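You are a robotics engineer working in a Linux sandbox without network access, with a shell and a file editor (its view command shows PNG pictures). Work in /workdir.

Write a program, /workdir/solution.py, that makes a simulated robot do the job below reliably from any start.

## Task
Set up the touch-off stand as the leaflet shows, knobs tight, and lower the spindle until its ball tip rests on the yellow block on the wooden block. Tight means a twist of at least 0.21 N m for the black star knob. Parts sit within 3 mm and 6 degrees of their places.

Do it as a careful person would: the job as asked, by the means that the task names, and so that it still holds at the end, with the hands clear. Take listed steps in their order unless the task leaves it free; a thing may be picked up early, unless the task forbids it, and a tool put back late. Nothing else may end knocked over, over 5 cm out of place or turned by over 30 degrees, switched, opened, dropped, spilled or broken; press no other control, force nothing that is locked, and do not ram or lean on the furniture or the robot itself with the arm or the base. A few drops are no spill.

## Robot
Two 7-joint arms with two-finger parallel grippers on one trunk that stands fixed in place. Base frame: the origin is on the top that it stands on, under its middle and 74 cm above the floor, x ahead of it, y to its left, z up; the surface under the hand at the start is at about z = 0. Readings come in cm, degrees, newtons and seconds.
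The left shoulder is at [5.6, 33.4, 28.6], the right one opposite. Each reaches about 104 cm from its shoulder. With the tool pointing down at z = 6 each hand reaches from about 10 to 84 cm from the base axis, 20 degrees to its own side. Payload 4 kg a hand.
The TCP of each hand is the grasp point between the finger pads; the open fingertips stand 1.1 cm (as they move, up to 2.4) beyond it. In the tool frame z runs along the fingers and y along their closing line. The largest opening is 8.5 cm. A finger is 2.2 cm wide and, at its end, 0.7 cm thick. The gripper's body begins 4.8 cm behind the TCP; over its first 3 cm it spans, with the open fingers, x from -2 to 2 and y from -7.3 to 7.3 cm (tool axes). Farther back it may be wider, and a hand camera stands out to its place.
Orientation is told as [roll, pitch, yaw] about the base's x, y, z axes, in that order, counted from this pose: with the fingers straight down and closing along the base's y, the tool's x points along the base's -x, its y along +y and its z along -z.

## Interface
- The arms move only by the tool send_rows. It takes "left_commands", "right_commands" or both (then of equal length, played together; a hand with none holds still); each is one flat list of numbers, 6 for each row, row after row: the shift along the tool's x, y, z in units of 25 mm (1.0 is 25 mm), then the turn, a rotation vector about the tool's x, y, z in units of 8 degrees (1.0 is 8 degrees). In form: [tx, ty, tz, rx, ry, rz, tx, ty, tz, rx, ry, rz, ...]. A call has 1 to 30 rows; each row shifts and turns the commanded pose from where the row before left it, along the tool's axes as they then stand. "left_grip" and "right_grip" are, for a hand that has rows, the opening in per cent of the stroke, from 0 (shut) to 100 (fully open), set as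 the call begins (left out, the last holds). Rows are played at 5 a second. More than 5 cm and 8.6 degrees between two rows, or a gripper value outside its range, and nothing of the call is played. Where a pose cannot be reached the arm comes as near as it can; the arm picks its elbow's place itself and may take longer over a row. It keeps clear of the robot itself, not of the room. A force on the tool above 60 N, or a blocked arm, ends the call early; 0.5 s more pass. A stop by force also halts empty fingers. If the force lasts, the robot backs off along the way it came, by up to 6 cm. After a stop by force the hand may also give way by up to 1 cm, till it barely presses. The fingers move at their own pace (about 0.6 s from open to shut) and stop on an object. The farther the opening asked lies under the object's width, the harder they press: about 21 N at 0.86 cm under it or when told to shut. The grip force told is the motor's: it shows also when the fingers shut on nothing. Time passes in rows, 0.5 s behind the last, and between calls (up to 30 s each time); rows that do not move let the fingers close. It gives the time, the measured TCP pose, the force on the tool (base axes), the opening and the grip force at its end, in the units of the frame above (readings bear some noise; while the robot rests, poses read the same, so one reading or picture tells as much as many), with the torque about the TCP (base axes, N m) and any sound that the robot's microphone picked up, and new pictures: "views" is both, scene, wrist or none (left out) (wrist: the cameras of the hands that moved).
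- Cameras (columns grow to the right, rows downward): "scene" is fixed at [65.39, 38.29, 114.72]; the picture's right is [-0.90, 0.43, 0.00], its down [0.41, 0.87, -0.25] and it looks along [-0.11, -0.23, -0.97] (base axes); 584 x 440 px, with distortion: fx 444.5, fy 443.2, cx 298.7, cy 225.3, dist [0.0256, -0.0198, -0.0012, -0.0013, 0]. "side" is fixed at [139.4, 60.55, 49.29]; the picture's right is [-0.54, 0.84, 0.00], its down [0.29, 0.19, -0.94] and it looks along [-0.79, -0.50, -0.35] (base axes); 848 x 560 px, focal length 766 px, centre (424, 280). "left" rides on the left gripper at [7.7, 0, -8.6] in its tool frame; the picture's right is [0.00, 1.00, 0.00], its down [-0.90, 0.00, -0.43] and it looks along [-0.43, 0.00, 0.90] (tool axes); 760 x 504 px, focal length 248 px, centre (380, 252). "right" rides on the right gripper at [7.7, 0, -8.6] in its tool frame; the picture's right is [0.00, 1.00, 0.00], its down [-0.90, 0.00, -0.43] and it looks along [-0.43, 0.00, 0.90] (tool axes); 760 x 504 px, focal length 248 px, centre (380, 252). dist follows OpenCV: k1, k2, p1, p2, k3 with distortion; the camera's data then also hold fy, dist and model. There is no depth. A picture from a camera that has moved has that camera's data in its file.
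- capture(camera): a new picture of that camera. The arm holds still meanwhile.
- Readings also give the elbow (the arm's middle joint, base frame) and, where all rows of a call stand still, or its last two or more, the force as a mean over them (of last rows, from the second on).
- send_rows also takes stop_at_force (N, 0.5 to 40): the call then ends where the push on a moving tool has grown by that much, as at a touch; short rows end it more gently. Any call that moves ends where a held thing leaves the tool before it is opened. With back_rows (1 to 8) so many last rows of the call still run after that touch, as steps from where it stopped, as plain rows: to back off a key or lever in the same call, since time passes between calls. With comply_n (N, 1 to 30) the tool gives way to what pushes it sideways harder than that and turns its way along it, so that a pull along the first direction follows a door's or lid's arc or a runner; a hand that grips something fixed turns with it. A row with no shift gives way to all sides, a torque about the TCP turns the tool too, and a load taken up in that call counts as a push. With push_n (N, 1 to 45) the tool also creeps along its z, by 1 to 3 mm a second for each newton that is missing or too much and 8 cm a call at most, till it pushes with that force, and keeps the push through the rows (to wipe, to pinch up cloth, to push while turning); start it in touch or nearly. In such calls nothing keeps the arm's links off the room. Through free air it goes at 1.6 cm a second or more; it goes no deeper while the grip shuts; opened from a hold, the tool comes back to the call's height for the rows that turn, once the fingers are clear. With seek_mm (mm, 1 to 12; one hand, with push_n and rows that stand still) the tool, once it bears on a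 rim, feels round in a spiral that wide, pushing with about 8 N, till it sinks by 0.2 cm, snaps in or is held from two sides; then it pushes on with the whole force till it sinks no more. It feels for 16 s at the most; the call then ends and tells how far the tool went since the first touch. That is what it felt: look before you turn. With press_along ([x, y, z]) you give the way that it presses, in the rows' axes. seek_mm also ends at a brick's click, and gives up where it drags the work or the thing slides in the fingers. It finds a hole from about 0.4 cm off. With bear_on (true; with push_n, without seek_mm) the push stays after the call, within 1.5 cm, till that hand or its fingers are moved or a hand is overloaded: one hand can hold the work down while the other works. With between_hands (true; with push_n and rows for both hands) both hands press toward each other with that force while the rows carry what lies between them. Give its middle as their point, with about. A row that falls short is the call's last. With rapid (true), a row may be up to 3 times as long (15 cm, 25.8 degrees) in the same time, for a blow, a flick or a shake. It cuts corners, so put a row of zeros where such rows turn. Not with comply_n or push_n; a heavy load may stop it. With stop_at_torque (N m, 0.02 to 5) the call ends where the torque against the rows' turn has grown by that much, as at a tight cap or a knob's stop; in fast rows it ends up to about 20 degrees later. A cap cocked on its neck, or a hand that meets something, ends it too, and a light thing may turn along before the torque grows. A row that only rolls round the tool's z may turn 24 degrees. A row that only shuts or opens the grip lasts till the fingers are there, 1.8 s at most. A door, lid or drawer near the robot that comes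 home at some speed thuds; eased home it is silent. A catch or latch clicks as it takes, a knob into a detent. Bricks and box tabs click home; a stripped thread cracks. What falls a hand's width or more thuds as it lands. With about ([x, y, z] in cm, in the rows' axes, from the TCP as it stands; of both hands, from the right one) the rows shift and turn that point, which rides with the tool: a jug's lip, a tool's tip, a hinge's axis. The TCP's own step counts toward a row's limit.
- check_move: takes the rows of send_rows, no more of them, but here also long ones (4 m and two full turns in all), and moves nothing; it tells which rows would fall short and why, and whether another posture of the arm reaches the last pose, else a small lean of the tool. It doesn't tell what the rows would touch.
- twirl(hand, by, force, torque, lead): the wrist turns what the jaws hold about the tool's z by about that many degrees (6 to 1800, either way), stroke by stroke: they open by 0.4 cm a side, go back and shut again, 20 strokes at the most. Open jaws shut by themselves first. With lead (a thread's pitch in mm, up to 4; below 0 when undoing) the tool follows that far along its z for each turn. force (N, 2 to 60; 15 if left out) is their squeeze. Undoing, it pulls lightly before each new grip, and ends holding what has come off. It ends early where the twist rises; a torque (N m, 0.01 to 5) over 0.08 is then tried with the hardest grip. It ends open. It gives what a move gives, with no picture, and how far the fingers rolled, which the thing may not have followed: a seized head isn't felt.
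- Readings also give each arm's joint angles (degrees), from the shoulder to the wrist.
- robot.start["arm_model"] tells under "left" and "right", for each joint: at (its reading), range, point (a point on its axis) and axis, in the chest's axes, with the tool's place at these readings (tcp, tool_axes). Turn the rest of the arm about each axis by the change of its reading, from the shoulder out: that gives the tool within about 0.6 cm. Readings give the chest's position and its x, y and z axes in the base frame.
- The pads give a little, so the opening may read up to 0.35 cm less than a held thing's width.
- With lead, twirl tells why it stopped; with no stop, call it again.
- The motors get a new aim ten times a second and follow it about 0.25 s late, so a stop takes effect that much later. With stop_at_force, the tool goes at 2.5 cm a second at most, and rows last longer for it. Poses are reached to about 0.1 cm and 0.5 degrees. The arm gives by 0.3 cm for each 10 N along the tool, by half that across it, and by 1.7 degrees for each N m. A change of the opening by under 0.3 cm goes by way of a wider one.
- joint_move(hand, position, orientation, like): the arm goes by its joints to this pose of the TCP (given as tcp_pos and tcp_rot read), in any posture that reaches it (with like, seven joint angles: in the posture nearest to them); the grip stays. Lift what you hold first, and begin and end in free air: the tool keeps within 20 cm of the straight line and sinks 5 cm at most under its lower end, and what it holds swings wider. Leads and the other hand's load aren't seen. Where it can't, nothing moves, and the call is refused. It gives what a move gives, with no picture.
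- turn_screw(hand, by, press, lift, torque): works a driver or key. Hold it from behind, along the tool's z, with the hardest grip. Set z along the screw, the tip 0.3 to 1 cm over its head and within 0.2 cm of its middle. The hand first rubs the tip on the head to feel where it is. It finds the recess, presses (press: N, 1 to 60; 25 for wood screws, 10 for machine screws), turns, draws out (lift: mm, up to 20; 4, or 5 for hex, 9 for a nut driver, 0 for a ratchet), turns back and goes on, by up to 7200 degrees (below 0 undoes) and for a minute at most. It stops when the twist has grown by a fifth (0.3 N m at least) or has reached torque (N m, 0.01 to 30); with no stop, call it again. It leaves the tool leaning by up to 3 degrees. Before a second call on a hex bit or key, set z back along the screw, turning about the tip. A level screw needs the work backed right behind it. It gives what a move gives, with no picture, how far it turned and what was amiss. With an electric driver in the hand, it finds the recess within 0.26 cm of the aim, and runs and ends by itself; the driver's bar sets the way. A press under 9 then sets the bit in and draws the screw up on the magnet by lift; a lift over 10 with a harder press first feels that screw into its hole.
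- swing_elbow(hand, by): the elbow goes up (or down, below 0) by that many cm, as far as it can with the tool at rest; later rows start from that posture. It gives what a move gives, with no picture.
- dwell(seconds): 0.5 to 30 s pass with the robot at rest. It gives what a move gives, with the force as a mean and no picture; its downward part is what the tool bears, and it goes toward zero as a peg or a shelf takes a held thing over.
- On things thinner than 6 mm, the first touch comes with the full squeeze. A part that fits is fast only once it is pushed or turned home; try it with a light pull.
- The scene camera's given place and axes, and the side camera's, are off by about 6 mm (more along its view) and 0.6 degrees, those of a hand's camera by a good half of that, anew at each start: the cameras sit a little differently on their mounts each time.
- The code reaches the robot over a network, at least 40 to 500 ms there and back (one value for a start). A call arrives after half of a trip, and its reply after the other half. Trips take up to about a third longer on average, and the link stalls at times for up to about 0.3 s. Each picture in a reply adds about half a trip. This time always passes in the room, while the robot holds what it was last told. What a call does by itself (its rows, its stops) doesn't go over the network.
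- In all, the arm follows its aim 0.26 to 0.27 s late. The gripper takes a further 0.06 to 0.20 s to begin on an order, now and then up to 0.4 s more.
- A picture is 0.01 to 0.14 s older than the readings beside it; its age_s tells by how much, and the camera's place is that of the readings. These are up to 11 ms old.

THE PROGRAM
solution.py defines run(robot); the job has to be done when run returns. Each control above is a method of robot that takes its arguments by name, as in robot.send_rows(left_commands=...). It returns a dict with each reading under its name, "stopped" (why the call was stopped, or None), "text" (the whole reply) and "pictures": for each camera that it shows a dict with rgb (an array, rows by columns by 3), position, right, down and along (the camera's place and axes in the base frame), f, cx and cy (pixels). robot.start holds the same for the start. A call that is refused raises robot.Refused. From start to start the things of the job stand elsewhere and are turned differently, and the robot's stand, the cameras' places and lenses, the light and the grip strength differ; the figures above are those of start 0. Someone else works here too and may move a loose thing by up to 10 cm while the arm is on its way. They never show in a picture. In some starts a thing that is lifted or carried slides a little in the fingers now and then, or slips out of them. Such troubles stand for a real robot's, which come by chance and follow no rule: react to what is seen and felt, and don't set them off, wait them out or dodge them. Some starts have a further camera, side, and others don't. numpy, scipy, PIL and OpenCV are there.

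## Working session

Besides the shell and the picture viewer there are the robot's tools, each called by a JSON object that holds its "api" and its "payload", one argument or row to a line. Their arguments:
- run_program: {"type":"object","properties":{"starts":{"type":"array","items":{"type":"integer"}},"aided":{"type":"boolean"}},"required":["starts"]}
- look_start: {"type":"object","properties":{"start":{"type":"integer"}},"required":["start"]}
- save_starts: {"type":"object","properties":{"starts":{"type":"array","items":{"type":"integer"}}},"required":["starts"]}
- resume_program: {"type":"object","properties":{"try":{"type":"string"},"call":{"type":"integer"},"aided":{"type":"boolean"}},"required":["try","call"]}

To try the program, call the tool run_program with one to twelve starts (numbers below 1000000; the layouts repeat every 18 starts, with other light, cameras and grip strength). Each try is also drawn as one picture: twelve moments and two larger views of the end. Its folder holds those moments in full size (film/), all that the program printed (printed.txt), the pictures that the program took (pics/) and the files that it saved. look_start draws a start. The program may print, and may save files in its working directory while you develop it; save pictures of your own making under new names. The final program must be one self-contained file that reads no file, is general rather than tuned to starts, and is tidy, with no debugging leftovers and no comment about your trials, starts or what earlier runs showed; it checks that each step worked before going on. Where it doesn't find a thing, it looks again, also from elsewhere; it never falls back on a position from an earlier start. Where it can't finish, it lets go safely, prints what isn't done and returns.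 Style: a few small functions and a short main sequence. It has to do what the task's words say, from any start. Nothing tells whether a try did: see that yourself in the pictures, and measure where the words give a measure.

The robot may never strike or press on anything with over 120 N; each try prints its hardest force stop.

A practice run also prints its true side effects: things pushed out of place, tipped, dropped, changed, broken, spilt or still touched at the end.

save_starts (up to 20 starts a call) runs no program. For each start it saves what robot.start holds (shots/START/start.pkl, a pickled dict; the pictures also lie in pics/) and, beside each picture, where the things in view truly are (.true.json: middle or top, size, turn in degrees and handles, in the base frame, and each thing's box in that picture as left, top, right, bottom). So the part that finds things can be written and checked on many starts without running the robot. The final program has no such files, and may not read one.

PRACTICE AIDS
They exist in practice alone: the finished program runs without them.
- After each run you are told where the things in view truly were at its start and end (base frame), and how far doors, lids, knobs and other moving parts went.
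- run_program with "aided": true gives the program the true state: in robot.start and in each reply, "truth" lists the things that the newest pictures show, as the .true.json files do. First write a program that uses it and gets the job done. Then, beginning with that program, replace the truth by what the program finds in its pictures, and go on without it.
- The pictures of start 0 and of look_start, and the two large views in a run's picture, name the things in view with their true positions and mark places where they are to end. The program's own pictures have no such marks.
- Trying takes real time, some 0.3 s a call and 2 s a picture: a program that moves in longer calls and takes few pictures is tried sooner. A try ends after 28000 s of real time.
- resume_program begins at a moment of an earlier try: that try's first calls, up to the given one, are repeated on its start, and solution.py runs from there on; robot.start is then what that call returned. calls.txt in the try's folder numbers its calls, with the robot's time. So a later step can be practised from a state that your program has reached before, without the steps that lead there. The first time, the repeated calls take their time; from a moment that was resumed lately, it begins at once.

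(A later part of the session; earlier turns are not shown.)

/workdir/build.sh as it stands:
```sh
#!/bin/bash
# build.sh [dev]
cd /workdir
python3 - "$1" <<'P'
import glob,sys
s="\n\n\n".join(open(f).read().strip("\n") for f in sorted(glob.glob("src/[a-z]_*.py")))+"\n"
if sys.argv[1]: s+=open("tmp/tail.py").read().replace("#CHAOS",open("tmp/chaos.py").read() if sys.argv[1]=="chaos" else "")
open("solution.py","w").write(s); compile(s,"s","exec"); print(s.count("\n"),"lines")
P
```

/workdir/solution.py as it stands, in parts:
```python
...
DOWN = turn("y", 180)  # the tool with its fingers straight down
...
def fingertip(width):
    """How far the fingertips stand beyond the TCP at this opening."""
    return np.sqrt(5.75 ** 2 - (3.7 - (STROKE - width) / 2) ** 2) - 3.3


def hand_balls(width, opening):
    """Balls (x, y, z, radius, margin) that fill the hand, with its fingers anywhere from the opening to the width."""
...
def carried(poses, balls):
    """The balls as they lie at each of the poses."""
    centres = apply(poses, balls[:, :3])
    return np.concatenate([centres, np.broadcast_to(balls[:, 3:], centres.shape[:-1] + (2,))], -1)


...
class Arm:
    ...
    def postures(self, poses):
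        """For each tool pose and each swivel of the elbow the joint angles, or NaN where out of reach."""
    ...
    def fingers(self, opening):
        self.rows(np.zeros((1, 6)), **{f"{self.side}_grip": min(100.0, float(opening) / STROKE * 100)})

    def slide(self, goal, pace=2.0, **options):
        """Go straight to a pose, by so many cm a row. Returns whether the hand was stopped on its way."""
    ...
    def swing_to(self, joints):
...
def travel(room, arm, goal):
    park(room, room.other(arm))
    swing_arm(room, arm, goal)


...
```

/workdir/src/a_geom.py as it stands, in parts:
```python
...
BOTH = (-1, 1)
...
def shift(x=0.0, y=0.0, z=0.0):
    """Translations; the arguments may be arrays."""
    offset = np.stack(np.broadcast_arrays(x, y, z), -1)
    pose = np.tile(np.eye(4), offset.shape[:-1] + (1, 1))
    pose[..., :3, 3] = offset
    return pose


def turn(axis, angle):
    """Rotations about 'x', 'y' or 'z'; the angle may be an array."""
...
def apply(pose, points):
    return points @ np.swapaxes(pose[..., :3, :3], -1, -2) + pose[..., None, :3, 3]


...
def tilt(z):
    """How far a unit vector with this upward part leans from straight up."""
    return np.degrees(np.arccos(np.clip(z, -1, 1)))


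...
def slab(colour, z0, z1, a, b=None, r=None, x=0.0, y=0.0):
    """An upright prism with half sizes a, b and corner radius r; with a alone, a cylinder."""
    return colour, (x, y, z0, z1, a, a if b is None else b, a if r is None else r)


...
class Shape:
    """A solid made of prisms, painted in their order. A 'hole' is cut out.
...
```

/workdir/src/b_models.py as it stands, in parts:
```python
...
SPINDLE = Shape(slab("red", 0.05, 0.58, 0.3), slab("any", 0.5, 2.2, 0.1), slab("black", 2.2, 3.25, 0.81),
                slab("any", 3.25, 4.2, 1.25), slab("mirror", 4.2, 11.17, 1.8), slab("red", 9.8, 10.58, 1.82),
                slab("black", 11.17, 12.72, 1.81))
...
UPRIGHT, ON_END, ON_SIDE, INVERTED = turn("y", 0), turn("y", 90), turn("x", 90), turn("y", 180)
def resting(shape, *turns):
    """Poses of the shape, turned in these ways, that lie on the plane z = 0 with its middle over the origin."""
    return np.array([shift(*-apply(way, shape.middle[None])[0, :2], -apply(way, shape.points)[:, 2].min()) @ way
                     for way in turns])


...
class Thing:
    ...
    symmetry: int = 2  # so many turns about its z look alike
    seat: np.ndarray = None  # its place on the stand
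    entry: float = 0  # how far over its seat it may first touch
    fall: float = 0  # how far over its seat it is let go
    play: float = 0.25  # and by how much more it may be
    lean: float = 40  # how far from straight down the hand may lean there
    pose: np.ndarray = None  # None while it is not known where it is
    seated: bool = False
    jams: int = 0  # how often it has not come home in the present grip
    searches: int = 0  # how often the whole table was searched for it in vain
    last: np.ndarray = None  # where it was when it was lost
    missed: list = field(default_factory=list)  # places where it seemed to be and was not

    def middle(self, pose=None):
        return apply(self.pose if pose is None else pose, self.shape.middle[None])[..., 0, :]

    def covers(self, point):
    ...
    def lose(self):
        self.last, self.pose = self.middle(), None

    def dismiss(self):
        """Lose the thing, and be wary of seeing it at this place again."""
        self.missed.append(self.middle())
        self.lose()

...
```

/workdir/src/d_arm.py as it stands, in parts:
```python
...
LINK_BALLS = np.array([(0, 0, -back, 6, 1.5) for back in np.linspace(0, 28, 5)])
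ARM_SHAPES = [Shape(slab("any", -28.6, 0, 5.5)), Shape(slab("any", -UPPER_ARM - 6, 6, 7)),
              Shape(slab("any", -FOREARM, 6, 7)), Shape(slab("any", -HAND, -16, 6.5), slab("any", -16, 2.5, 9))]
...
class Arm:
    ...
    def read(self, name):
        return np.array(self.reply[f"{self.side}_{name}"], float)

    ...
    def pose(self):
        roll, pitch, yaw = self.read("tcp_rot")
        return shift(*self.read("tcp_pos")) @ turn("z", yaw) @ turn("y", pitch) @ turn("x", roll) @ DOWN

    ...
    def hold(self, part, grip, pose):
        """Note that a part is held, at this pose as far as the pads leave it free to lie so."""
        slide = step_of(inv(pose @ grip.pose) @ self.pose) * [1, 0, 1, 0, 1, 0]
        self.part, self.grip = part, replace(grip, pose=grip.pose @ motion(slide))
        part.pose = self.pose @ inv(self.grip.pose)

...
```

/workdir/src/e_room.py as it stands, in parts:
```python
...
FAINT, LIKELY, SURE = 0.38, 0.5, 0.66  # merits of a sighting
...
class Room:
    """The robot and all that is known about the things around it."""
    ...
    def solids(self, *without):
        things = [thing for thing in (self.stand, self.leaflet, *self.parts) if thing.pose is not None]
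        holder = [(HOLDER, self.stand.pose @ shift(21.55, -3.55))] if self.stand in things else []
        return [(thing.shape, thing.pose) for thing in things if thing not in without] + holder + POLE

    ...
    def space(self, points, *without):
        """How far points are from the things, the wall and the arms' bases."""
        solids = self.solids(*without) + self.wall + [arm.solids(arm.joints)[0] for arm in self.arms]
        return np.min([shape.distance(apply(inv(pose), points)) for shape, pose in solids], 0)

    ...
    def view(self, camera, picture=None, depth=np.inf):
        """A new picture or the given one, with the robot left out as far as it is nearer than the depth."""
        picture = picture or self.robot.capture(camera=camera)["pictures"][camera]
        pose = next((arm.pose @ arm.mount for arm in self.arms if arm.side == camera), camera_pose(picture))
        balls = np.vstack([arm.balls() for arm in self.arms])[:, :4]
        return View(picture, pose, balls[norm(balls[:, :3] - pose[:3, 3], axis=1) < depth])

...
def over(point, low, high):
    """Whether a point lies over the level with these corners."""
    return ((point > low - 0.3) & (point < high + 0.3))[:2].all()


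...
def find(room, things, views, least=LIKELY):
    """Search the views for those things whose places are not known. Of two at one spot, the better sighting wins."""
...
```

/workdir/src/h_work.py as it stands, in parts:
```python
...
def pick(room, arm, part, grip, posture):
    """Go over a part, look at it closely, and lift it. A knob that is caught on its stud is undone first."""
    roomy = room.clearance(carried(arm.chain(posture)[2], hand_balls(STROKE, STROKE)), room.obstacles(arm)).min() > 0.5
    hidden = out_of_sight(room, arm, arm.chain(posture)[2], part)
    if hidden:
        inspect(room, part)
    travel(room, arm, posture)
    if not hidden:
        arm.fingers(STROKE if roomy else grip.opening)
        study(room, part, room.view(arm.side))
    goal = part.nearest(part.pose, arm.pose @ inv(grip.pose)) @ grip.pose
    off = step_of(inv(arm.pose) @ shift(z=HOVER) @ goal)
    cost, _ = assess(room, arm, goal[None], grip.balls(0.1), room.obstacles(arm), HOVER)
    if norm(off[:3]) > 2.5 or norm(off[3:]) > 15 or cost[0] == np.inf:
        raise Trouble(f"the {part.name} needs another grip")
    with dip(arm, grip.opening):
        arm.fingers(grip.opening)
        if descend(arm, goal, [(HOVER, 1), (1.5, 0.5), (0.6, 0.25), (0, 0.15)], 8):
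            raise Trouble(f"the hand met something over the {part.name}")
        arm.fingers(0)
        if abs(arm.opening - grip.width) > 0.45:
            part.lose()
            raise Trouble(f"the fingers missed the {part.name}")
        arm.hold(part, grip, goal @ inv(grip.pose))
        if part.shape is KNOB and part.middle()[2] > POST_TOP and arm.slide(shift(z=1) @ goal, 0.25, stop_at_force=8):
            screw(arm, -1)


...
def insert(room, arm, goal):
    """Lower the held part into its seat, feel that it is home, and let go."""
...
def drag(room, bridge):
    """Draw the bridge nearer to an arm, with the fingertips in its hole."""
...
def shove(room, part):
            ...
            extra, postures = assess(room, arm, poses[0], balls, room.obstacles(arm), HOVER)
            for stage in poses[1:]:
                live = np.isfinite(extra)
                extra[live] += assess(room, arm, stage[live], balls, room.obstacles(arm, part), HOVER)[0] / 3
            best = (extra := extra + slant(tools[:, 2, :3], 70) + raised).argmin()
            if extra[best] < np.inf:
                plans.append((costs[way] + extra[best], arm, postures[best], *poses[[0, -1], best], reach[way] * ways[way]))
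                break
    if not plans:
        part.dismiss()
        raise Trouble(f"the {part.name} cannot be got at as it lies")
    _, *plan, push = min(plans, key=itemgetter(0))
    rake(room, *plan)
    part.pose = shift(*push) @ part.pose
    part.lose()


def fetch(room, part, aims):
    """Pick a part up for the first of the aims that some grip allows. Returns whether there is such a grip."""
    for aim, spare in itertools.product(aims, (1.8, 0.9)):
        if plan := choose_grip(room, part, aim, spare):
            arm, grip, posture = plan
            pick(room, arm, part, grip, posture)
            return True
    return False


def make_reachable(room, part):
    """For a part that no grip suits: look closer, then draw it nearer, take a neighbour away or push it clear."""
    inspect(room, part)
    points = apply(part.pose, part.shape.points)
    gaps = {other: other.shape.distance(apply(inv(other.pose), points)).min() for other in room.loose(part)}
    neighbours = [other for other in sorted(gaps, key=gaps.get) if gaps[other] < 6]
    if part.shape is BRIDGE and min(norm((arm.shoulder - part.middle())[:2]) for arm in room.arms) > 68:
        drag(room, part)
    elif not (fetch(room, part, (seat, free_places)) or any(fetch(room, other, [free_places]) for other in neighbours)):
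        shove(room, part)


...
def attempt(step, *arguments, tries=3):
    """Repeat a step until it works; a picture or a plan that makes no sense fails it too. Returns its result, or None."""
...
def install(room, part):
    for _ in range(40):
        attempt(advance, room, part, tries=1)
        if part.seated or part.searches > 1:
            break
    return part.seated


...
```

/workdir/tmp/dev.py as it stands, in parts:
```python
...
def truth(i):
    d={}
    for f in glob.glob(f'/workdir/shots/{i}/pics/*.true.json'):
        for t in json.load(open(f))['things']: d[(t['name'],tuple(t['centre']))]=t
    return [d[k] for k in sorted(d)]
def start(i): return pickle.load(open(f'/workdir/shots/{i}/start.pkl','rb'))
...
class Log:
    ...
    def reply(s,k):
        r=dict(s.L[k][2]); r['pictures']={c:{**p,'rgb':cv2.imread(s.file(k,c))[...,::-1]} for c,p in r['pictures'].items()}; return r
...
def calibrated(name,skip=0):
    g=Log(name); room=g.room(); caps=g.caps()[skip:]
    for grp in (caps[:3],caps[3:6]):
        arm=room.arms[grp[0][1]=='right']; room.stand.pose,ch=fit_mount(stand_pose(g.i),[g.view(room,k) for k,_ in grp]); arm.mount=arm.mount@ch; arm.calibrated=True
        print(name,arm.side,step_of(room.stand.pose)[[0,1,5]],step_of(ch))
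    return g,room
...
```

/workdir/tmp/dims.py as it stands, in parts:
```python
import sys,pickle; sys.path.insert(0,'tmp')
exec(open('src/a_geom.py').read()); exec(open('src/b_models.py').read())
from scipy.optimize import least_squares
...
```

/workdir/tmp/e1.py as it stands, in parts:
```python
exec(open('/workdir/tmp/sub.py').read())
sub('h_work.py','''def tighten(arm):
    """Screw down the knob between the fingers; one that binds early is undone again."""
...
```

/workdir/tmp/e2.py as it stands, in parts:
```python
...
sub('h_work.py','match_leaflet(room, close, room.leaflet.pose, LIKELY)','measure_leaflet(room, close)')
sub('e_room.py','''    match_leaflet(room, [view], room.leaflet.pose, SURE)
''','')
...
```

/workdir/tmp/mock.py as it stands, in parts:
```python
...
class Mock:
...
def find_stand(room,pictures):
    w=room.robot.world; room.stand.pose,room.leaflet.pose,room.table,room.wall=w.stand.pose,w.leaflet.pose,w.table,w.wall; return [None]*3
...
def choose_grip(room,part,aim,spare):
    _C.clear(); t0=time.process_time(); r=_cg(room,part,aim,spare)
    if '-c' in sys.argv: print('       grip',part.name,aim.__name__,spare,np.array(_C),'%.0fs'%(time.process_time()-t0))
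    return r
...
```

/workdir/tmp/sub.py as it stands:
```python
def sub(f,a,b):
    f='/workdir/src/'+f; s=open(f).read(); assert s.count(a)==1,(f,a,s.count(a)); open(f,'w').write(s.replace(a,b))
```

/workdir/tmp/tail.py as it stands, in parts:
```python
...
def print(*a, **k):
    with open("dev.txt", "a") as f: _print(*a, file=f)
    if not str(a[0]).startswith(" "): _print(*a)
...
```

View /workdir/tmp/a.png

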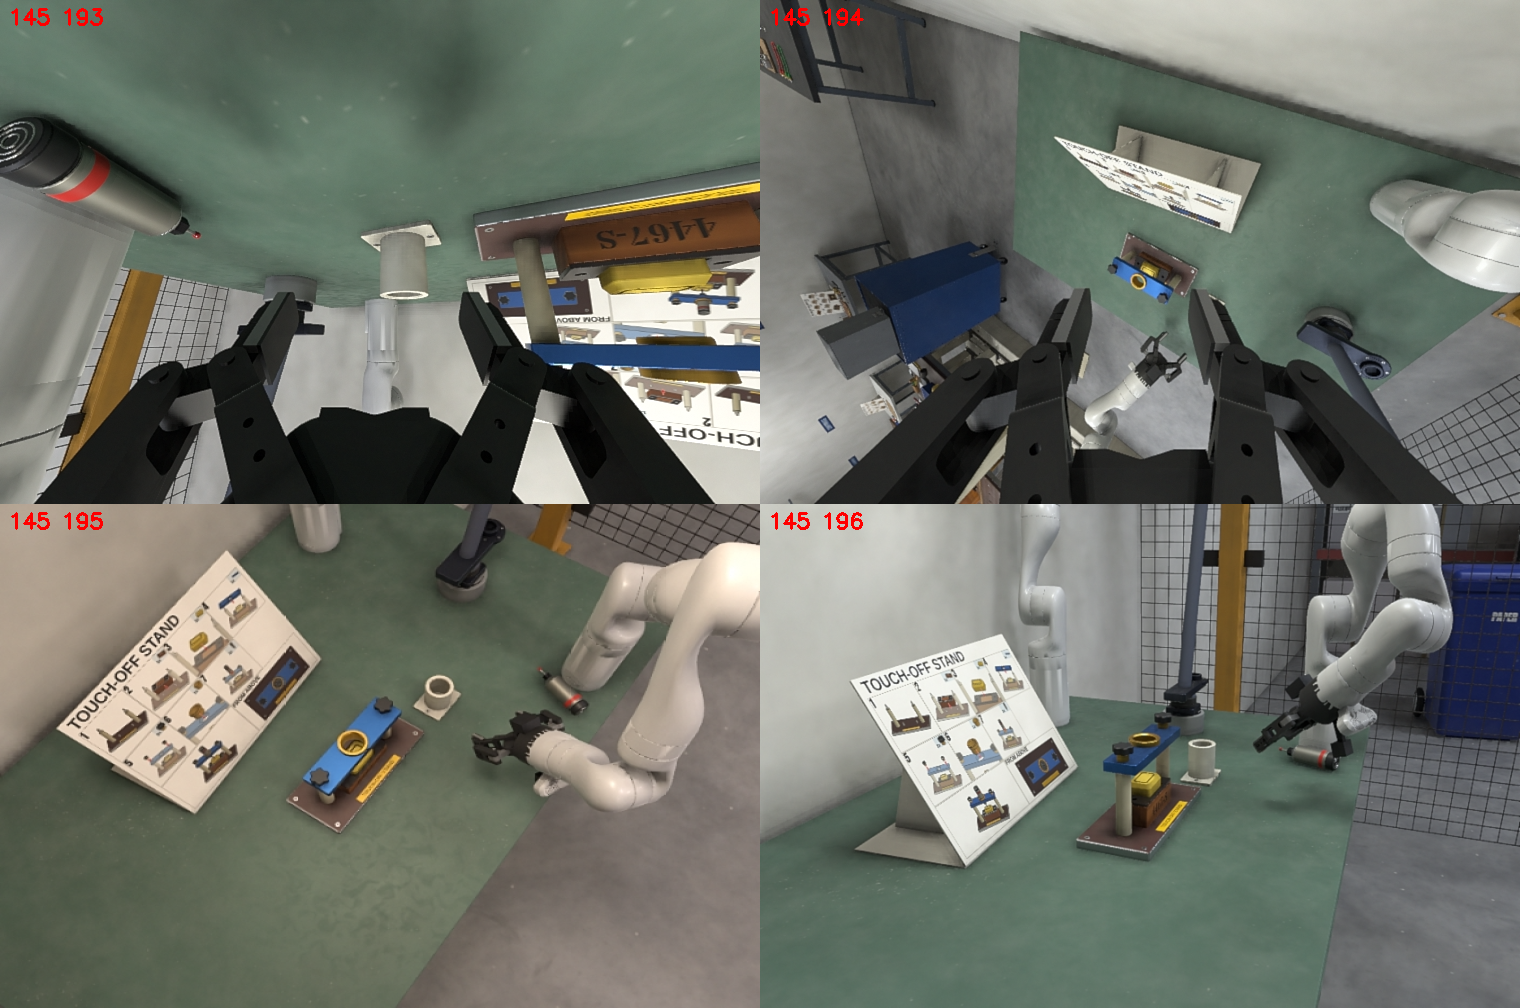

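```bash
cd /workdir; export OMP_NUM_THREADS=1 OPENBLAS_NUM_THREADS=1; cp -r src tmp/bak/src_019; cat tmp/sub.py; python3 - <<'E'
import sys; sys.path.insert(0,'tmp')
from sub import sub
sub('d_arm.py','''ARM_SHAPES = [Shape(slab("any", -28.6, 0, 5.5)), Shape''','''COLUMN = Shape(slab("any", -28.6, 0, 5))  # an arm's base; the robot keeps its hands farther off than that
ARM_SHAPES = [Shape(slab("any", -28.6, 0, 7.2)), Shape''')
sub('e_room.py','''[arm.solids(arm.joints)[0] for arm in self.arms]''','''[(COLUMN, shift(*arm.shoulder)) for arm in self.arms]''')
sub('b_models.py','''    jams: int = 0''','''    fumbles: int = 0  # how often in a row a hand has gone for it without getting hold of it
    jams: int = 0''')
sub('h_work.py','''        arm.hold(part, grip, goal @ inv(grip.pose))
''','''        arm.hold(part, grip, goal @ inv(grip.pose))
        part.fumbles = 0
''')
sub('h_work.py','''        if plan := choose_grip(room, part, aim, spare):
            arm, grip, posture = plan
''','''        if part.fumbles < 4 and (plan := choose_grip(room, part, aim, spare)):
            arm, grip, posture = plan
            part.fumbles += 1
''')
sub('h_work.py','''    if not plans:
        part.dismiss()''','''    part.fumbles = 0
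    if not plans:
        part.dismiss()''')
sub('h_work.py','''        drag(room, part)
    elif''','''        part.fumbles = 0
        drag(room, part)
    elif''')
E
cat > tmp/t61.py <<'E'
exec(open('/workdir/tmp/dev.py').read())
g,room=calibrated('019_start145')
for p in room.parts[:6]: p.pose=room.stand.pose@p.seat; p.seated=True
sp=room.parts[6]; sp.lose()
find(room,room.parts,[g.view(room,k) for k in (193,194,195,196)],SURE)
print(sp.middle(),sp.pose.round(3).tolist())
E
python3 tmp/t61.py; ls tmp/*.py | tr '\n' ' '; cat tmp/chaos.py | head -30
```

```text
def sub(f,a,b):
    f='/workdir/src/'+f; s=open(f).read(); assert s.count(a)==1,(f,a,s.count(a)); open(f,'w').write(s.replace(a,b))
019_start145 right [ 49.98   9.5  179.98] [-0.06 -0.25  0.47  0.1   0.01 -0.32]
019_start145 left [  49.98    9.54 -179.5 ] [ 0.03 -0.01 -0.89 -0.04 -0.32 -0.21]
tmp/ba.py tmp/chaos.py tmp/dev.py tmp/dims.py tmp/ds.py tmp/e1.py tmp/e2.py tmp/e3.py tmp/e4.py tmp/e5.py tmp/e6.py tmp/e7.py tmp/e8.py tmp/kb.py tmp/kg.py tmp/kg2.py tmp/kin.py tmp/lf.py tmp/list.py tmp/mc.py tmp/mock.py tmp/pole.py tmp/q.py tmp/r.py tmp/r2.py tmp/rect.py tmp/solution_012.py tmp/sp.py tmp/sr.py tmp/sub.py tmp/t1.py tmp/t10.py tmp/t11.py tmp/t12.py tmp/t13.py tmp/t14.py tmp/t15.py tmp/t16.py tmp/t17.py tmp/t18.py tmp/t19.py tmp/t2.py tmp/t20.py tmp/t21.py tmp/t22.py tmp/t23.py tmp/t24.py tmp/t25.py tmp/t26.py tmp/t27.py tmp/t28.py tmp/t29.py tmp/t3.py tmp/t30.py tmp/t31.py tmp/t32.py tmp/t33.py tmp/t34.py tmp/t35.py tmp/t36.py tmp/t37.py tmp/t38.py tmp/t39.py tmp/t4.py tmp/t40.py tmp/t41.py tmp/t42.py tmp/t43.py tmp/t44.py tmp/t45.py tmp/t46.py tmp/t47.py tmp/t48.py tmp/t49.py tmp/t5.py tmp/t50.py tmp/t51.py tmp/t52.py tmp/t53.py tmp/t54.py tmp/t55.py tmp/t56.py tmp/t57.py tmp/t58.py tmp/t59.py tmp/t6.py tmp/t60.py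 tmp/t61.py tmp/t62.py tmp/t63.py tmp/t64.py tmp/t65.py tmp/t66.py tmp/t67.py tmp/t68.py tmp/t7.py tmp/t8.py tmp/t9.py tmp/tail.py tmp/v.py 
_install, _CR = install, np.random.default_rng()
_CAP[:] = 1000, 3000
def _toss(room, part):
    if part.pose is None: return
    ways, height = resting(part.shape, *turn("x", [180, 165, 150, 135, 120, 90]), *turn("y", [165, 150, 135, 120, 90])), _CR.uniform(2, 7)
    prefer = tilt(-ways[:, 2, 2]) / 2 if _CR.random() < 0.75 else _CR.random(len(ways)) * 30
    spots = apply(room.stand.pose, np.c_[_CR.uniform(-22, 22, 200), _CR.uniform(-15, 13, 200), np.zeros(200)])
    spots = spots[room.space(spots + [0, 0, height + 3], part) > min(part.shape.radius, 7) + 0.5][:6]
    w, at, yaw, alike = grid(range(len(ways)), range(len(spots)), range(0, 360, 30), range(0, part.symmetry, 1 + part.symmetry // 8)).astype(int).T
    targets = Targets(part, shift(*spots[at, :2].T, height + 1.4) @ turn("z", yaw) @ ways[w] @ part.alike()[alike], at * 2.0 + prefer[w], 110, 2)
    if not fetch(room, part, [lambda *a: targets]): return _say("CHAOS no grip", part.name)
    arm = next(arm for arm in room.arms if arm.part)
    _, index, _, posture = cheapest(room, arm, targets, arm.grip.pose[None], 0, arm.grip.balls(0.15))
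    if index is None: return
    travel(room, arm, posture)
    arm.part = None; arm.fingers(STROKE); _say("CHAOS dropped", part.name, part.middle(), f"tilt {tilt(part.pose[2, 2]):.0f}"); part.lose()
def install(room, part):
    attempt(_toss, room, part, tries=1)
    return _install(room, part)
def tighten(arm): arm.call("twirl", hand=arm.side, by=240, lead=PITCH_MM, torque=TWIST, force=20)Traceback (most recent call last):
  File "/workdir/tmp/t61.py", line 6, in <module>
    print(sp.middle(),sp.pose.round(3).tolist())
          ~~~~~~~~~^^
  File "/workdir/src/b_models.py", line 64, in middle
    return apply(self.pose if pose is None else pose, self.shape.middle[None])[..., 0, :]
           ~~~~~^^^^^^^^^^^^^^^^^^^^^^^^^^^^^^^^^^^^^^^^^^^^^^^^^^^^^^^^^^^^^^
  File "/workdir/src/a_geom.py", line 71, in apply
    return points @ np.swapaxes(pose[..., :3, :3], -1, -2) + pose[..., None, :3, 3]
                                ~~~~^^^^^^^^^^^^^
TypeError: 'NoneType' object is not subscriptable
```

```bash
cd /workdir; export OMP_NUM_THREADS=1 OPENBLAS_NUM_THREADS=1; sed -i 's/196)\],SURE)/196)])/' tmp/t61.py; python3 tmp/t61.py; cat > tmp/t62.py <<'E'
import sys
args=sys.argv[1:]; __name__='x'
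exec(open('/workdir/tmp/mock.py').read())
def case(i,k,pose):
    m=Mock(i); w=m.world
    for p in w.parts[:k]: p.pose=w.stand.pose@p.seat
    w.parts[k].pose=pose
    room=Room(m); find_stand(room,{}); find(room,0,0)
    for a in room.arms: a.calibrated=True
    for p in room.parts[:k]: p.seated=True
    t0=time.process_time(); ok=install(room,room.parts[k]); print(' =>',ok,f'clock {m.clock:.0f} cpu {time.process_time()-t0:.0f}',flush=True)
if args and args[0]=='145':
    for yaw in (30,210,70,250):
        print(yaw); case(1,6,shift(13.1,31.6)@turn('z',yaw)@resting(SPINDLE,ON_END)[0])
E
python3 tmp/t62.py 145 -p
```

```text
019_start145 right [ 49.98   9.5  179.98] [-0.06 -0.25  0.47  0.1   0.01 -0.32]
019_start145 left [  49.98    9.54 -179.5 ] [ 0.03 -0.01 -0.89 -0.04 -0.32 -0.21]
[13.   32.22  1.82] [[0.0, -0.945, 0.327, 10.913], [0.0, 0.327, 0.945, 26.187], [-1.0, 0.0, 0.0, 1.82], [0.0, 0.0, 0.0, 1.0]]
30
    pick spindle left tilt 45 t=0
    insert tilt 45 [ -53   37    0   75   41   90 -122]
 => True clock 50 cpu 2
210
    make_reachable
    shove
the spindle cannot be got at as it lies
    search
    make_reachable
    shove
the spindle cannot be got at as it lies
    search
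    make_reachable
    shove
the spindle cannot be got at as it lies
    search
    make_reachable
    shove
the spindle cannot be got at as it lies
    search
    make_reachable
    shove
the spindle cannot be got at as it lies
    search
    make_reachable
    shove
the spindle cannot be got at as it lies
    search
    make_reachable
    shove
the spindle cannot be got at as it lies
    search
    make_reachable
    shove
the spindle cannot be got at as it lies
    search
    make_reachable
    shove
the spindle cannot be got at as it lies
    search
    make_reachable
    shove
the spindle cannot be got at as it lies
    search
    make_reachable
    shove
the spindle cannot be got at as it lies
    search
    make_reachable
    shove
the spindle cannot be got at as it lies
    search
    make_reachable
    shove
the spindle cannot be got at as it lies
    search
    make_reachable
    shove
the spindle cannot be got at as it lies
    search
    make_reachable
    shove
the spindle cannot be got at as it lies
    search
    make_reachable
    shove
the spindle cannot be got at as it lies
    search
    make_reachable
    shove
the spindle cannot be got at as it lies
    search
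    make_reachable
    shove
the spindle cannot be got at as it lies
    search
    make_reachable
    shove
the spindle cannot be got at as it lies
    search
    make_reachable
    shove
the spindle cannot be got at as it lies
    search
 => False clock 67 cpu 416
70
    make_reachable
    shove
     -> [12.17 28.12  1.82]
    search
    make_reachable
    shove
     -> [10.32 24.92  1.82]
    search
    make_reachable
    shove
     -> [16.5  26.57  1.82]
    search
    pick spindle left tilt 45 t=93
    insert tilt 45 [ -53   36    0   74   41   91 -120]
 => True clock 144 cpu 62
250
    make_reachable
    shove
     -> [12.69 30.05  1.82]
    search
    make_reachable
    shove
     -> [11.79 28.5   1.82]
    search
    make_reachable
    shove
     -> [10.87 27.58  1.82]
    search
    pick spindle right tilt 27 t=92
    insert tilt 68 [ 43  20   0 128  -3 -36   2]
 => True clock 140 cpu 73
```

```bash
cd /workdir; export OMP_NUM_THREADS=1 OPENBLAS_NUM_THREADS=1; cat >> tmp/t62.py <<'E'
if args and args[0]=='lodge':
    rng=np.random.default_rng(int(args[1]))
    _install=install
    def install(room,part):
        for _ in range(9):
            attempt(advance,room,part,tries=1)
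            if part.seated: break
        return part.seated
    for n in range(int(args[2])):
        i=int(rng.choice([1,3,5,9,11,17])); k=int(rng.choice([6,6,6,5,4])); w=Mock(i).world
        for p in w.parts[:k]: p.pose=w.stand.pose@p.seat
        part=w.parts[k]; what=rng.integers(4)
        c=[w.arms[0].shoulder,w.arms[1].shoulder,np.zeros(3),(w.stand.pose@shift(21.55,-3.55))[:3,3]][what]*[1,1,0]
        for _ in range(5000):
            a=rng.uniform(-90,90) if what<3 else rng.uniform(0,360)
            rest=part.rests[0] if k==6 else part.rests[rng.integers(len(part.rests))]
            pose=shift(*c)@turn('z',a)@shift(rng.uniform(4,11))@turn('z',90*rng.choice(BOTH)+rng.normal()*15)@rest
            gap=w.space(apply(pose,part.shape.points),part).min()
            if -0.1<gap<0.4 and over(part.middle(pose),*w.table): break
        print('layout',i,part.name,['left base','right base','pole','holder'][what],part.middle(pose).round(1),f'tilt {tilt(pose[2,2]):.0f}',flush=True)
        case(i,k,pose)
E
(timeout 560 python3 tmp/t62.py lodge 1 14 > tmp/l1.txt 2>&1 &) ; timeout 560 python3 tmp/t62.py lodge 2 14 > tmp/l2.txt 2>&1; sleep 5; cat tmp/l1.txt tmp/l2.txt | grep -v "search\|make_reach\| -> \[" | tr '\n' ';' | sed 's/layout/\nlayout/g; s/  */ /g'
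```

```text
layout 5 spindle holder [ 65.8 -14.6 1.8] tilt 90; => True clock 47 cpu 2;
layout 1 spindle left base [ 7. 25.4 1.8] tilt 90; => True clock 47 cpu 3;
layout 5 spindle right base [ 9.6 -27.7 1.8] tilt 90; shove;the spindle cannot be got at as it lies; shove;the spindle cannot be got at as it lies; shove;the spindle cannot be got at as it lies; shove;the spindle cannot be got at as it lies; shove;the spindle cannot be got at as it lies; => False clock 19 cpu 123;
layout 17 spindle holder [13.7 18.4 1.8] tilt 90; lay_down; => True clock 90 cpu 12;
layout 1 spindle left base [10.8 29.1 1.8] tilt 90; shove;the spindle cannot be got at as it lies; shove;the spindle cannot be got at as it lies; shove;the spindle cannot be got at as it lies; shove;the spindle cannot be got at as it lies; shove;the spindle cannot be got at as it lies; => False clock 24 cpu 117;
layout 17 spindle left base [ 7.8 25.8 1.8] tilt 90; shove; shove; => True clock 118 cpu 47;
layout 3 spindle holder [77.2 -9.6 1.8] tilt 90; => True clock 50 cpu 2;
layout 17 second knob holder [25. 14.1 1.1] tilt 0; => True clock 215 cpu 1;
layout 11 spindle right base [ 12.6 -31.7 1.8] tilt 90; shove;the spindle cannot be got at as it lies; shove;the spindle cannot be got at as it lies; shove;the spindle cannot be got at as it lies; shove;the spindle cannot be got at as it lies; shove;the spindle cannot be got at as it lies; => False clock 24 cpu 104;
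layout 9 bushing right base [ 11. -27.2 1.5] tilt 180; shove;the bushing cannot be got at as it lies; shove;the bushing cannot be got at as it lies; shove;the bushing cannot be got at as it lies; shove;the bushing cannot be got at as it lies; shove;the bushing cannot be got at as it lies; => False clock 17 cpu 94;
layout 9 second knob left base [ 9.3 38.8 1.4] tilt 90;
layout 17 spindle left base [ 9.6 27.7 1.8] tilt 90; shove;the spindle cannot be got at as it lies; shove;the spindle cannot be got at as it lies; shove;the spindle cannot be got at as it lies; shove;the spindle cannot be got at as it lies; shove;the spindle cannot be got at as it lies; => False clock 20 cpu 111;
layout 9 second knob holder [18.8 -9.9 1.1] tilt 180; lay_down; lay_down; lay_down; => True clock 338 cpu 21;
layout 11 spindle right base [ 11.2 -29.4 1.8] tilt 90; shove;the spindle cannot be got at as it lies; shove;the spindle cannot be got at as it lies; shove;the spindle cannot be got at as it lies; shove;the spindle cannot be got at as it lies; shove;the spindle cannot be got at as it lies; => False clock 31 cpu 115;
layout 1 spindle right base [ 10.3 -38.6 1.8] tilt 90; shove;the spindle cannot be got at as it lies; shove;the spindle cannot be got at as it lies; shove;the spindle cannot be got at as it lies; shove;the spindle cannot be got at as it lies; shove;the spindle cannot be got at as it lies; => False clock 22 cpu 82;
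layout 3 bushing left base [ 8.9 40.4 1.5] tilt 180; shove;the bushing cannot be got at as it lies; shove;the bushing cannot be got at as it lies; shove;the bushing cannot be got at as it lies; shove;the bushing cannot be got at as it lies; shove;the bushing cannot be got at as it lies; => False clock 24 cpu 71;
layout 11 spindle pole [ 8. -1.7 1.8] tilt 90; => True clock 54 cpu 2;
layout 17 second knob holder [24.4 10.4 1.3] tilt 65; lay_down; lay_down; => True clock 306 cpu 11;
layout 9 spindle holder [ 19.5 -11.8 1.8] tilt 90; => True clock 51 cpu 3;
layout 11 bushing right base [ 11. -27. 1.5] tilt 0; shove;the bushing cannot be got at as it lies; shove;the bushing cannot be got at as it lies; shove;the bushing cannot be got at as it lies; shove;the bushing cannot be got at as it lies; shove;the bushing cannot be got at as it lies; => False clock 30 cpu 97;
layout 11 spindle holder [ 21.7 -31. 1.8] tilt 90;
```

```bash
cd /workdir; export OMP_NUM_THREADS=1 OPENBLAS_NUM_THREADS=1; ./build.sh; cat >> solution.py <<'E'

def run(robot):
    room = Room(robot)
    find_stand(room, robot.start["pictures"]); find(room, room.parts, [room.view(c, robot.start["pictures"][c]) for c in room.cameras])
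    own = room.arms[0]
    def gap(arm, T, w):
        B = carried(T, hand_balls(w, w)); d = norm(B[:, :2] - own.shoulder[:2], axis=1) - B[:, 3]
        d[B[:, 2] > 30] = 99
        return round(d.min(), 2), int(d.argmin())
    for arm, bearing, lean, spin, w in ((own, -20, 45, 180, 6), (own, -50, 45, 180, 0), (own, -20, 45, 90, 5.4), (room.arms[1], -80, 35, 180, 6)):
        def at(r, z): return shift(*own.shoulder[:2], z) @ turn("z", bearing) @ shift(r) @ turn("y", lean) @ DOWN @ turn("z", spin) @ shift(z=-fingertip(w))
        def post(T):
            q = arm.postures(T); q = q[~np.isnan(q).any(1)]
            return q[0] if len(q) else None
        try:
            travel(room, arm, post(at(11, 11))); arm.fingers(w)
        except Exception as e:
            print("no start", e); continue
        print("case", arm.side, bearing, lean, spin, w)
        for r in np.arange(10, 4, -0.4):
            q = post(at(r, 11))
            if q is None: print("  unreachable", r); break
            try: arm.swing_to(q)
            except Trouble as e: print("  joint_move", round(r, 1), gap(arm, at(r, 11), w), e); break
            last = r
        print("  accepted", round(last, 1), gap(arm, arm.pose, w))
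        for z in (11, 2):
            try:
                arm.slide(at(last + 1, z), 0.5, stop_at_force=3)
                for r in np.arange(last, 4.5, -0.5):
                    s = arm.slide(at(r, z), 0.25, stop_at_force=3)
                    print("  rows", z, round(r, 1), gap(arm, arm.pose, w), s, np.round(arm.pose[:3, 3] - at(r, z)[:3, 3], 2), arm.reply["text"][:0])
                    if s or norm(arm.pose[:3, 3] - at(r, z)[:3, 3]) > 0.4: print(arm.reply["text"][:400]); break
            except Trouble as e: print("  ", e, arm.reply["text"][:400])
            attempt(arm.slide, at(last + 2, z), tries=1)
        attempt(arm.slide, at(11, 11), tries=1)
E
python3 -c "
exec(open('/workdir/tmp/dev.py').read())
for i in range(18): print(i,[ (t['name'][:6],np.round(t['centre'][:2]).tolist()) for t in truth(i) if norm(np.array(t['centre'][:2])-[6,33])<35])"
```

```text
1486 lines
0 [('black ', [21.0, 18.0]), ('black ', [22.0, 2.0])]
1 [('black ', [17.0, 4.0]), ('black ', [24.0, 23.0])]
2 [('black ', [18.0, 23.0]), ('brass ', [38.0, 22.0])]
3 []
4 [('yellow', [25.0, 6.0])]
5 []
6 []
7 [('black ', [16.0, 13.0])]
8 []
9 [('blue b', [27.0, 28.0]), ('yellow', [16.0, 43.0])]
10 [('bench ', [38.0, 22.0]), ('black ', [10.0, 8.0]), ('brass ', [18.0, 12.0])]
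11 [('small ', [22.0, 6.0]), ('yellow', [7.0, 10.0])]
12 [('bench ', [13.0, 16.0]), ('black ', [26.0, 5.0])]
13 [('bench ', [8.0, 16.0]), ('brass ', [12.0, 1.0]), ('small ', [23.0, 33.0]), ('yellow', [24.0, 44.0])]
14 [('blue b', [36.0, 29.0]), ('small ', [7.0, 13.0]), ('yellow', [20.0, 16.0])]
15 [('blue b', [30.0, 34.0]), ('small ', [21.0, 54.0]), ('yellow', [15.0, 21.0])]
16 []
17 [('bench ', [-0.0, 13.0]), ('black ', [26.0, 22.0]), ('brass ', [21.0, 7.0])]
```

{"api": "run_program", "payload": {
  "starts": [3]
}}

```text
start 3: the program ran to its end; ended at 167 s after 97 calls; force stops 0; side effects: none; picture: runs/020_start3/film.png
truly, at the start (base frame, cm): small wooden block middle [53.7, -32.7, 2.1], turned -176.0 degrees; yellow setting block middle [54.2, 1.3, 1.2], turned -14.0 degrees; blue bridge middle [29.3, -8.9, 0.8], turned 98.0 degrees; brass guide bushing middle [58.6, -24.1, 1.6], turned -4.0 degrees; bench spindle middle [68.5, -19.2, 1.8], turned 86.0 degrees; black star knob middle [96.4, 0.3, 1.2], turned -19.0 degrees; black star knob middle [65.0, 1.2, 1.2], turned -3.0 degrees; touch-off leaflet middle [58.9, 16.6, 13.3], turned 2.0 degrees
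truly, at the end (base frame, cm): small wooden block middle [53.7, -32.7, 2.1], turned -176.0 degrees; yellow setting block middle [54.2, 1.3, 1.2], turned -14.0 degrees; blue bridge middle [29.3, -8.9, 0.8], turned 98.0 degrees; brass guide bushing middle [58.6, -24.1, 1.6], turned -4.0 degrees; bench spindle middle [68.5, -19.2, 1.8], turned 86.0 degrees; black star knob middle [96.4, 0.3, 1.2], turned -19.0 degrees; black star knob middle [65.0, 1.2, 1.2], turned -3.0 degrees
e left -20 45 90 5.4
  joint_move 8.0 (np.float64(5.71), 35) the left arm could not move: it found no way there; nothing moved
  accepted 8.4 (np.float64(6.08), 35)
  rows 11 8.4 (np.float64(6.16), 35) False [ 0.04 -0.06  0.02] 
  rows 11 7.9 (np.float64(5.74), 35) False [0.16 0.01 0.05] 
  rows 11 7.4 (np.float64(5.75), 35) False [ 0.64 -0.16  0.04] 
clock: 104.2
left_tcp_pos: [14.94, 29.82, 12.48]
left_tcp_rot: [-44.7, 0.0, -110.4]
left_contact_force: [-0.4, 0.3, -0.9]
left_moment: [-0.03, 0.03, -0.03]
left_grip_width: 5.35
left_gripper_force: 0.1
left_joint angles: [21.1, 31.4, 1.6, 131.4, -0.2, 62.0, -88.8]
left_elbow: [26.8, 25.44, 64.39]
right_tcp_pos: [34.36, -26.98, 64.63]
right_tcp_rot: [20.7, -17.5, -39.6]
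right_contact_force: [-1.0, 
  rows 2 8.4 (np.float64(6.33), 35) True [ 0.15 -0.24  0.28] 
clock: 112.5
left_tcp_pos: [15.39, 29.4, 3.72]
left_tcp_rot: [-45.1, 0.1, -109.7]
left_contact_force: [1.0, -0.1, 0.7]
left_moment: [0.0, 0.01, 0.01]
left_grip_width: 5.35
left_gripper_force: 0.2
left_joint angles: [21.5, 47.5, 2.1, 130.8, -1.7, 46.9, -88.0]
left_elbow: [35.24, 22.24, 56.91]
right_tcp_pos: [34.36, -26.98, 64.63]
right_tcp_rot: [20.7, -17.5, -39.6]
right_contact_force: [0.3, -0.2, 
case right -80 35 180 6
  joint_move 5.2 (np.float64(5.44), 33) the right arm could not move: it found no way there; nothing moved
  accepted 5.6 (np.float64(5.77), 0)
  rows 11 5.6 (np.float64(5.76), 0) False [ 0.03 -0.   -0.12] 
  rows 11 5.1 (np.float64(5.66), 0) False [ 0.11 -0.38  0.  ] 
clock: 154.4
left_tcp_pos: [34.33, 27.01, 64.63]
left_tcp_rot: [27.1, 0.9, -103.6]
left_contact_force: [-0.4, 0.0, 0.7]
left_moment: [0.02, -0.01, 0.02]
left_grip_width: 5.36
left_gripper_force: 0.2
left_joint angles: [11.2, -10.1, -0.1, 55.3, -0.2, 107.8, -87.7]
left_elbow: [-1.14, 34.85, 70.23]
right_tcp_pos: [7.19, 26.52, 12.56]
right_tcp_rot: [0.4, -34.7, 99.7]
right_contact_force: [0.6, -0.1,
  rows 2 5.6 (np.float64(5.66), 33) False [-0.06  0.08  0.08] 
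  rows 2 5.1 (np.float64(5.4), 0) False [ 0.03 -0.06 -0.01] 
  rows 2 4.6 (np.float64(5.27), 0) False [ 0.12 -0.41 -0.01] 
clock: 164.0
left_tcp_pos: [34.33, 27.01, 64.63]
left_tcp_rot: [27.1, 0.9, -103.6]
left_contact_force: [-0.1, 1.1, -1.3]
left_moment: [-0.04, -0.03, 0.02]
left_grip_width: 5.36
left_gripper_force: 0.2
left_joint angles: [11.2, -10.1, -0.1, 55.3, -0.2, 107.8, -87.7]
left_elbow: [-0.81, 34.95, 70.16]
right_tcp_pos: [7.11, 26.99, 3.55]
right_tcp_rot: [-0.2, -34.8, 100.2]
right_contact_force: [0.2, 0.
```

```bash
cd /workdir; grep -v "^left_\|^right_\|^chest\|^clock" runs/020_start3/printed.txt | cut -c1-170; ./build.sh dev
```

```text
case left -20 45 180 6
  joint_move 5.6 (np.float64(5.87), 0) the left arm could not move: it found no way there; nothing moved
  accepted 6.0 (np.float64(6.19), 0)
  rows 11 6.0 (np.float64(6.19), 0) False [ 0.03  0.05 -0.01] 
  rows 11 5.5 (np.float64(6.02), 0) False [ 0.28 -0.06 -0.  ] 
  rows 11 5.0 (np.float64(6.02), 0) False [ 0.75 -0.23 -0.  ] 
  rows 2 6.0 (np.float64(6.23), 0) False [ 0.09  0.04 -0.04] 
  rows 2 5.5 (np.float64(5.69), 0) False [-0.03  0.08  0.07] 
  rows 2 5.0 (np.float64(5.63), 33) False [ 0.31 -0.11  0.06] 
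case left -50 45 180 0
  joint_move 6.0 (np.float64(5.31), 33) the left arm could not move: it found no way there; nothing moved
  accepted 6.4 (np.float64(5.68), 33)
  rows 11 6.4 (np.float64(5.73), 0) False [ 0.06  0.03 -0.01] 
  rows 11 5.9 (np.float64(5.59), 0) False [ 0.31 -0.25  0.05] 
  rows 11 5.4 (np.float64(5.59), 0) False [ 0.63 -0.63  0.05] 
  rows 2 6.4 (np.float64(5.67), 0) False [-0.01  0.05  0.05] 
  rows 2 5.9 (np.float64(5.29), 33) False [ 0.05 -0.08 -0.04] 
  rows 2 5.4 (np.float64(5.0), 0) False [ 0.22 -0.2  -0.04] 
  rows 2 4.9 (np.float64(5.0), 0) False [ 0.54 -0.59 -0.03] 
case left -20 45 90 5.4
  joint_move 8.0 (np.float64(5.71), 35) the left arm could not move: it found no way there; nothing moved
  accepted 8.4 (np.float64(6.08), 35)
  rows 11 8.4 (np.float64(6.16), 35) False [ 0.04 -0.06  0.02] 
  rows 11 7.9 (np.float64(5.74), 35) False [0.16 0.01 0.05] 
  rows 11 7.4 (np.float64(5.75), 35) False [ 0.64 -0.16  0.04] 
  rows 2 8.4 (np.float64(6.33), 35) True [ 0.15 -0.24  0.28] 
case right -80 35 180 6
  joint_move 5.2 (np.float64(5.44), 33) the right arm could not move: it found no way there; nothing moved
  accepted 5.6 (np.float64(5.77), 0)
  rows 11 5.6 (np.float64(5.76), 0) False [ 0.03 -0.   -0.12] 
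  rows 11 5.1 (np.float64(5.66), 0) False [ 0.11 -0.38  0.  ] 
  rows 2 5.6 (np.float64(5.66), 33) False [-0.06  0.08  0.08] 
  rows 2 5.1 (np.float64(5.4), 0) False [ 0.03 -0.06 -0.01] 
  rows 2 4.6 (np.float64(5.27), 0) False [ 0.12 -0.41 -0.01] 
1555 lines
```

```bash
cd /workdir; export OMP_NUM_THREADS=1 OPENBLAS_NUM_THREADS=1; python3 - <<'E'
import sys; sys.path.insert(0,'tmp')
from sub import sub
sub('d_arm.py','slab("any", -28.6, 0, 7.2)','slab("any", -28.6, 0, 6.2)')
sub('d_arm.py','COLUMN = Shape(slab("any", -28.6, 0, 5))','COLUMN = Shape(slab("any", -28.6, 0, 4.7))')
E
sed -i 's/for _ in range(9):/for _ in range(9):\n            if len(part.missed)>1: break/' tmp/t62.py
(timeout 400 python3 tmp/t62.py lodge 1 16 > tmp/l1.txt 2>&1 &) ; timeout 400 python3 tmp/t62.py lodge 2 16 > tmp/l2.txt 2>&1; sleep 5; cat tmp/l1.txt tmp/l2.txt | grep -v "search\|make_reach\| -> \[" | tr '\n' ';' | sed 's/layout/\nlayout/g; s/  */ /g'
```

```text
layout 5 spindle holder [ 65.8 -14.6 1.8] tilt 90; => True clock 46 cpu 2;
layout 1 spindle left base [12.1 33.4 1.8] tilt 90; shove;the spindle cannot be got at as it lies; shove;the spindle cannot be got at as it lies; => False clock 11 cpu 39;
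layout 11 second knob holder [ 20.6 -42. 1.4] tilt 90; lay_down; lay_down; => True clock 288 cpu 7;
layout 1 spindle left base [10.8 36.9 1.8] tilt 90; shove; lay_down; => True clock 114 cpu 30;
layout 11 second knob holder [ 20.9 -29.5 1.3] tilt 65; lay_down; => True clock 275 cpu 7;
layout 3 spindle holder [77.6 -7.7 1.8] tilt 90; => True clock 52 cpu 5;
layout 3 bushing holder [ 86.4 -14.7 1.5] tilt 180; shove; shove; lay_down; => True clock 146 cpu 27;
layout 3 spindle pole [4.2 5.9 1.8] tilt 90; shove; => True clock 88 cpu 31;
layout 17 second knob right base [ 10.7 -28.7 1.3] tilt 65; shove;the second knob cannot be got at as it lies; shove;the second knob cannot be got at as it lies; => False clock 12 cpu 37;
layout 1 spindle holder [24.1 9.8 1.8] tilt 90; => True clock 51 cpu 3;
layout 11 spindle pole [0.4 7.6 1.8] tilt 90; => True clock 50 cpu 4;
layout 17 bushing left base [12.7 36.6 1.5] tilt 180; lay_down; lay_down; => True clock 131 cpu 10;
layout 9 bushing left base [10.5 27.2 1.5] tilt 0; => True clock 49 cpu 2;
layout 17 spindle left base [12.4 34.6 1.8] tilt 90; => True clock 46 cpu 4;
layout 3 spindle pole [7.2 1. 1.8] tilt 90; => True clock 48 cpu 2;
layout 5 bushing left base [12.5 36.5 1.5] tilt 0; shove;the bushing cannot be got at as it lies; shove;the bushing cannot be got at as it lies; => False clock 27 cpu 33;
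layout 17 spindle left base [10. 37.7 1.8] tilt 90; shove; lay_down; => True clock 122 cpu 27;
layout 3 spindle pole [ 7.3 -2.2 1.8] tilt 90; shove; => True clock 92 cpu 27;
layout 5 second knob left base [11.2 36.6 1.1] tilt 180; shove;the second knob cannot be got at as it lies; shove;the second knob cannot be got at as it lies; => False clock 15 cpu 44;
layout 9 spindle left base [ 9.3 38.8 1.8] tilt 90; => True clock 51 cpu 4;
layout 11 spindle left base [12.8 36. 1.8] tilt 90; shove; shove; shove; shove; => False clock 121 cpu 76;
layout 11 bushing pole [4.8 6.8 1.5] tilt 180; lay_down; => True clock 99 cpu 7;
layout 9 bushing pole [0.3 8.4 1.5] tilt 0; => True clock 39 cpu 2;
layout 17 spindle left base [ 8.4 38.2 1.8] tilt 90; shove;the spindle cannot be got at as it lies; shove;the spindle cannot be got at as it lies; => False clock 10 cpu 38;
layout 17 spindle holder [13.6 14.5 1.8] tilt 90; => True clock 47 cpu 2;
layout 17 spindle left base [ 7.7 39.6 1.8] tilt 90; => True clock 53 cpu 1;
layout 9 spindle right base [ 11.1 -36.2 1.8] tilt 90; shove;the spindle cannot be got at as it lies; shove;the spindle cannot be got at as it lies; => False clock 17 cpu 39;
layout 1 second knob holder [24. 10.3 1.1] tilt 180; lay_down; lay_down; => True clock 306 cpu 51;
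layout 3 spindle pole [ 6.9 -3.2 1.8] tilt 90; shove; => True clock 81 cpu 29;
layout 5 spindle pole [ 3.5 -7.2 1.8] tilt 90; => True clock 51 cpu 3;
layout 9 second knob right base [ 9.6 -37.9 1.1] tilt 180;
```

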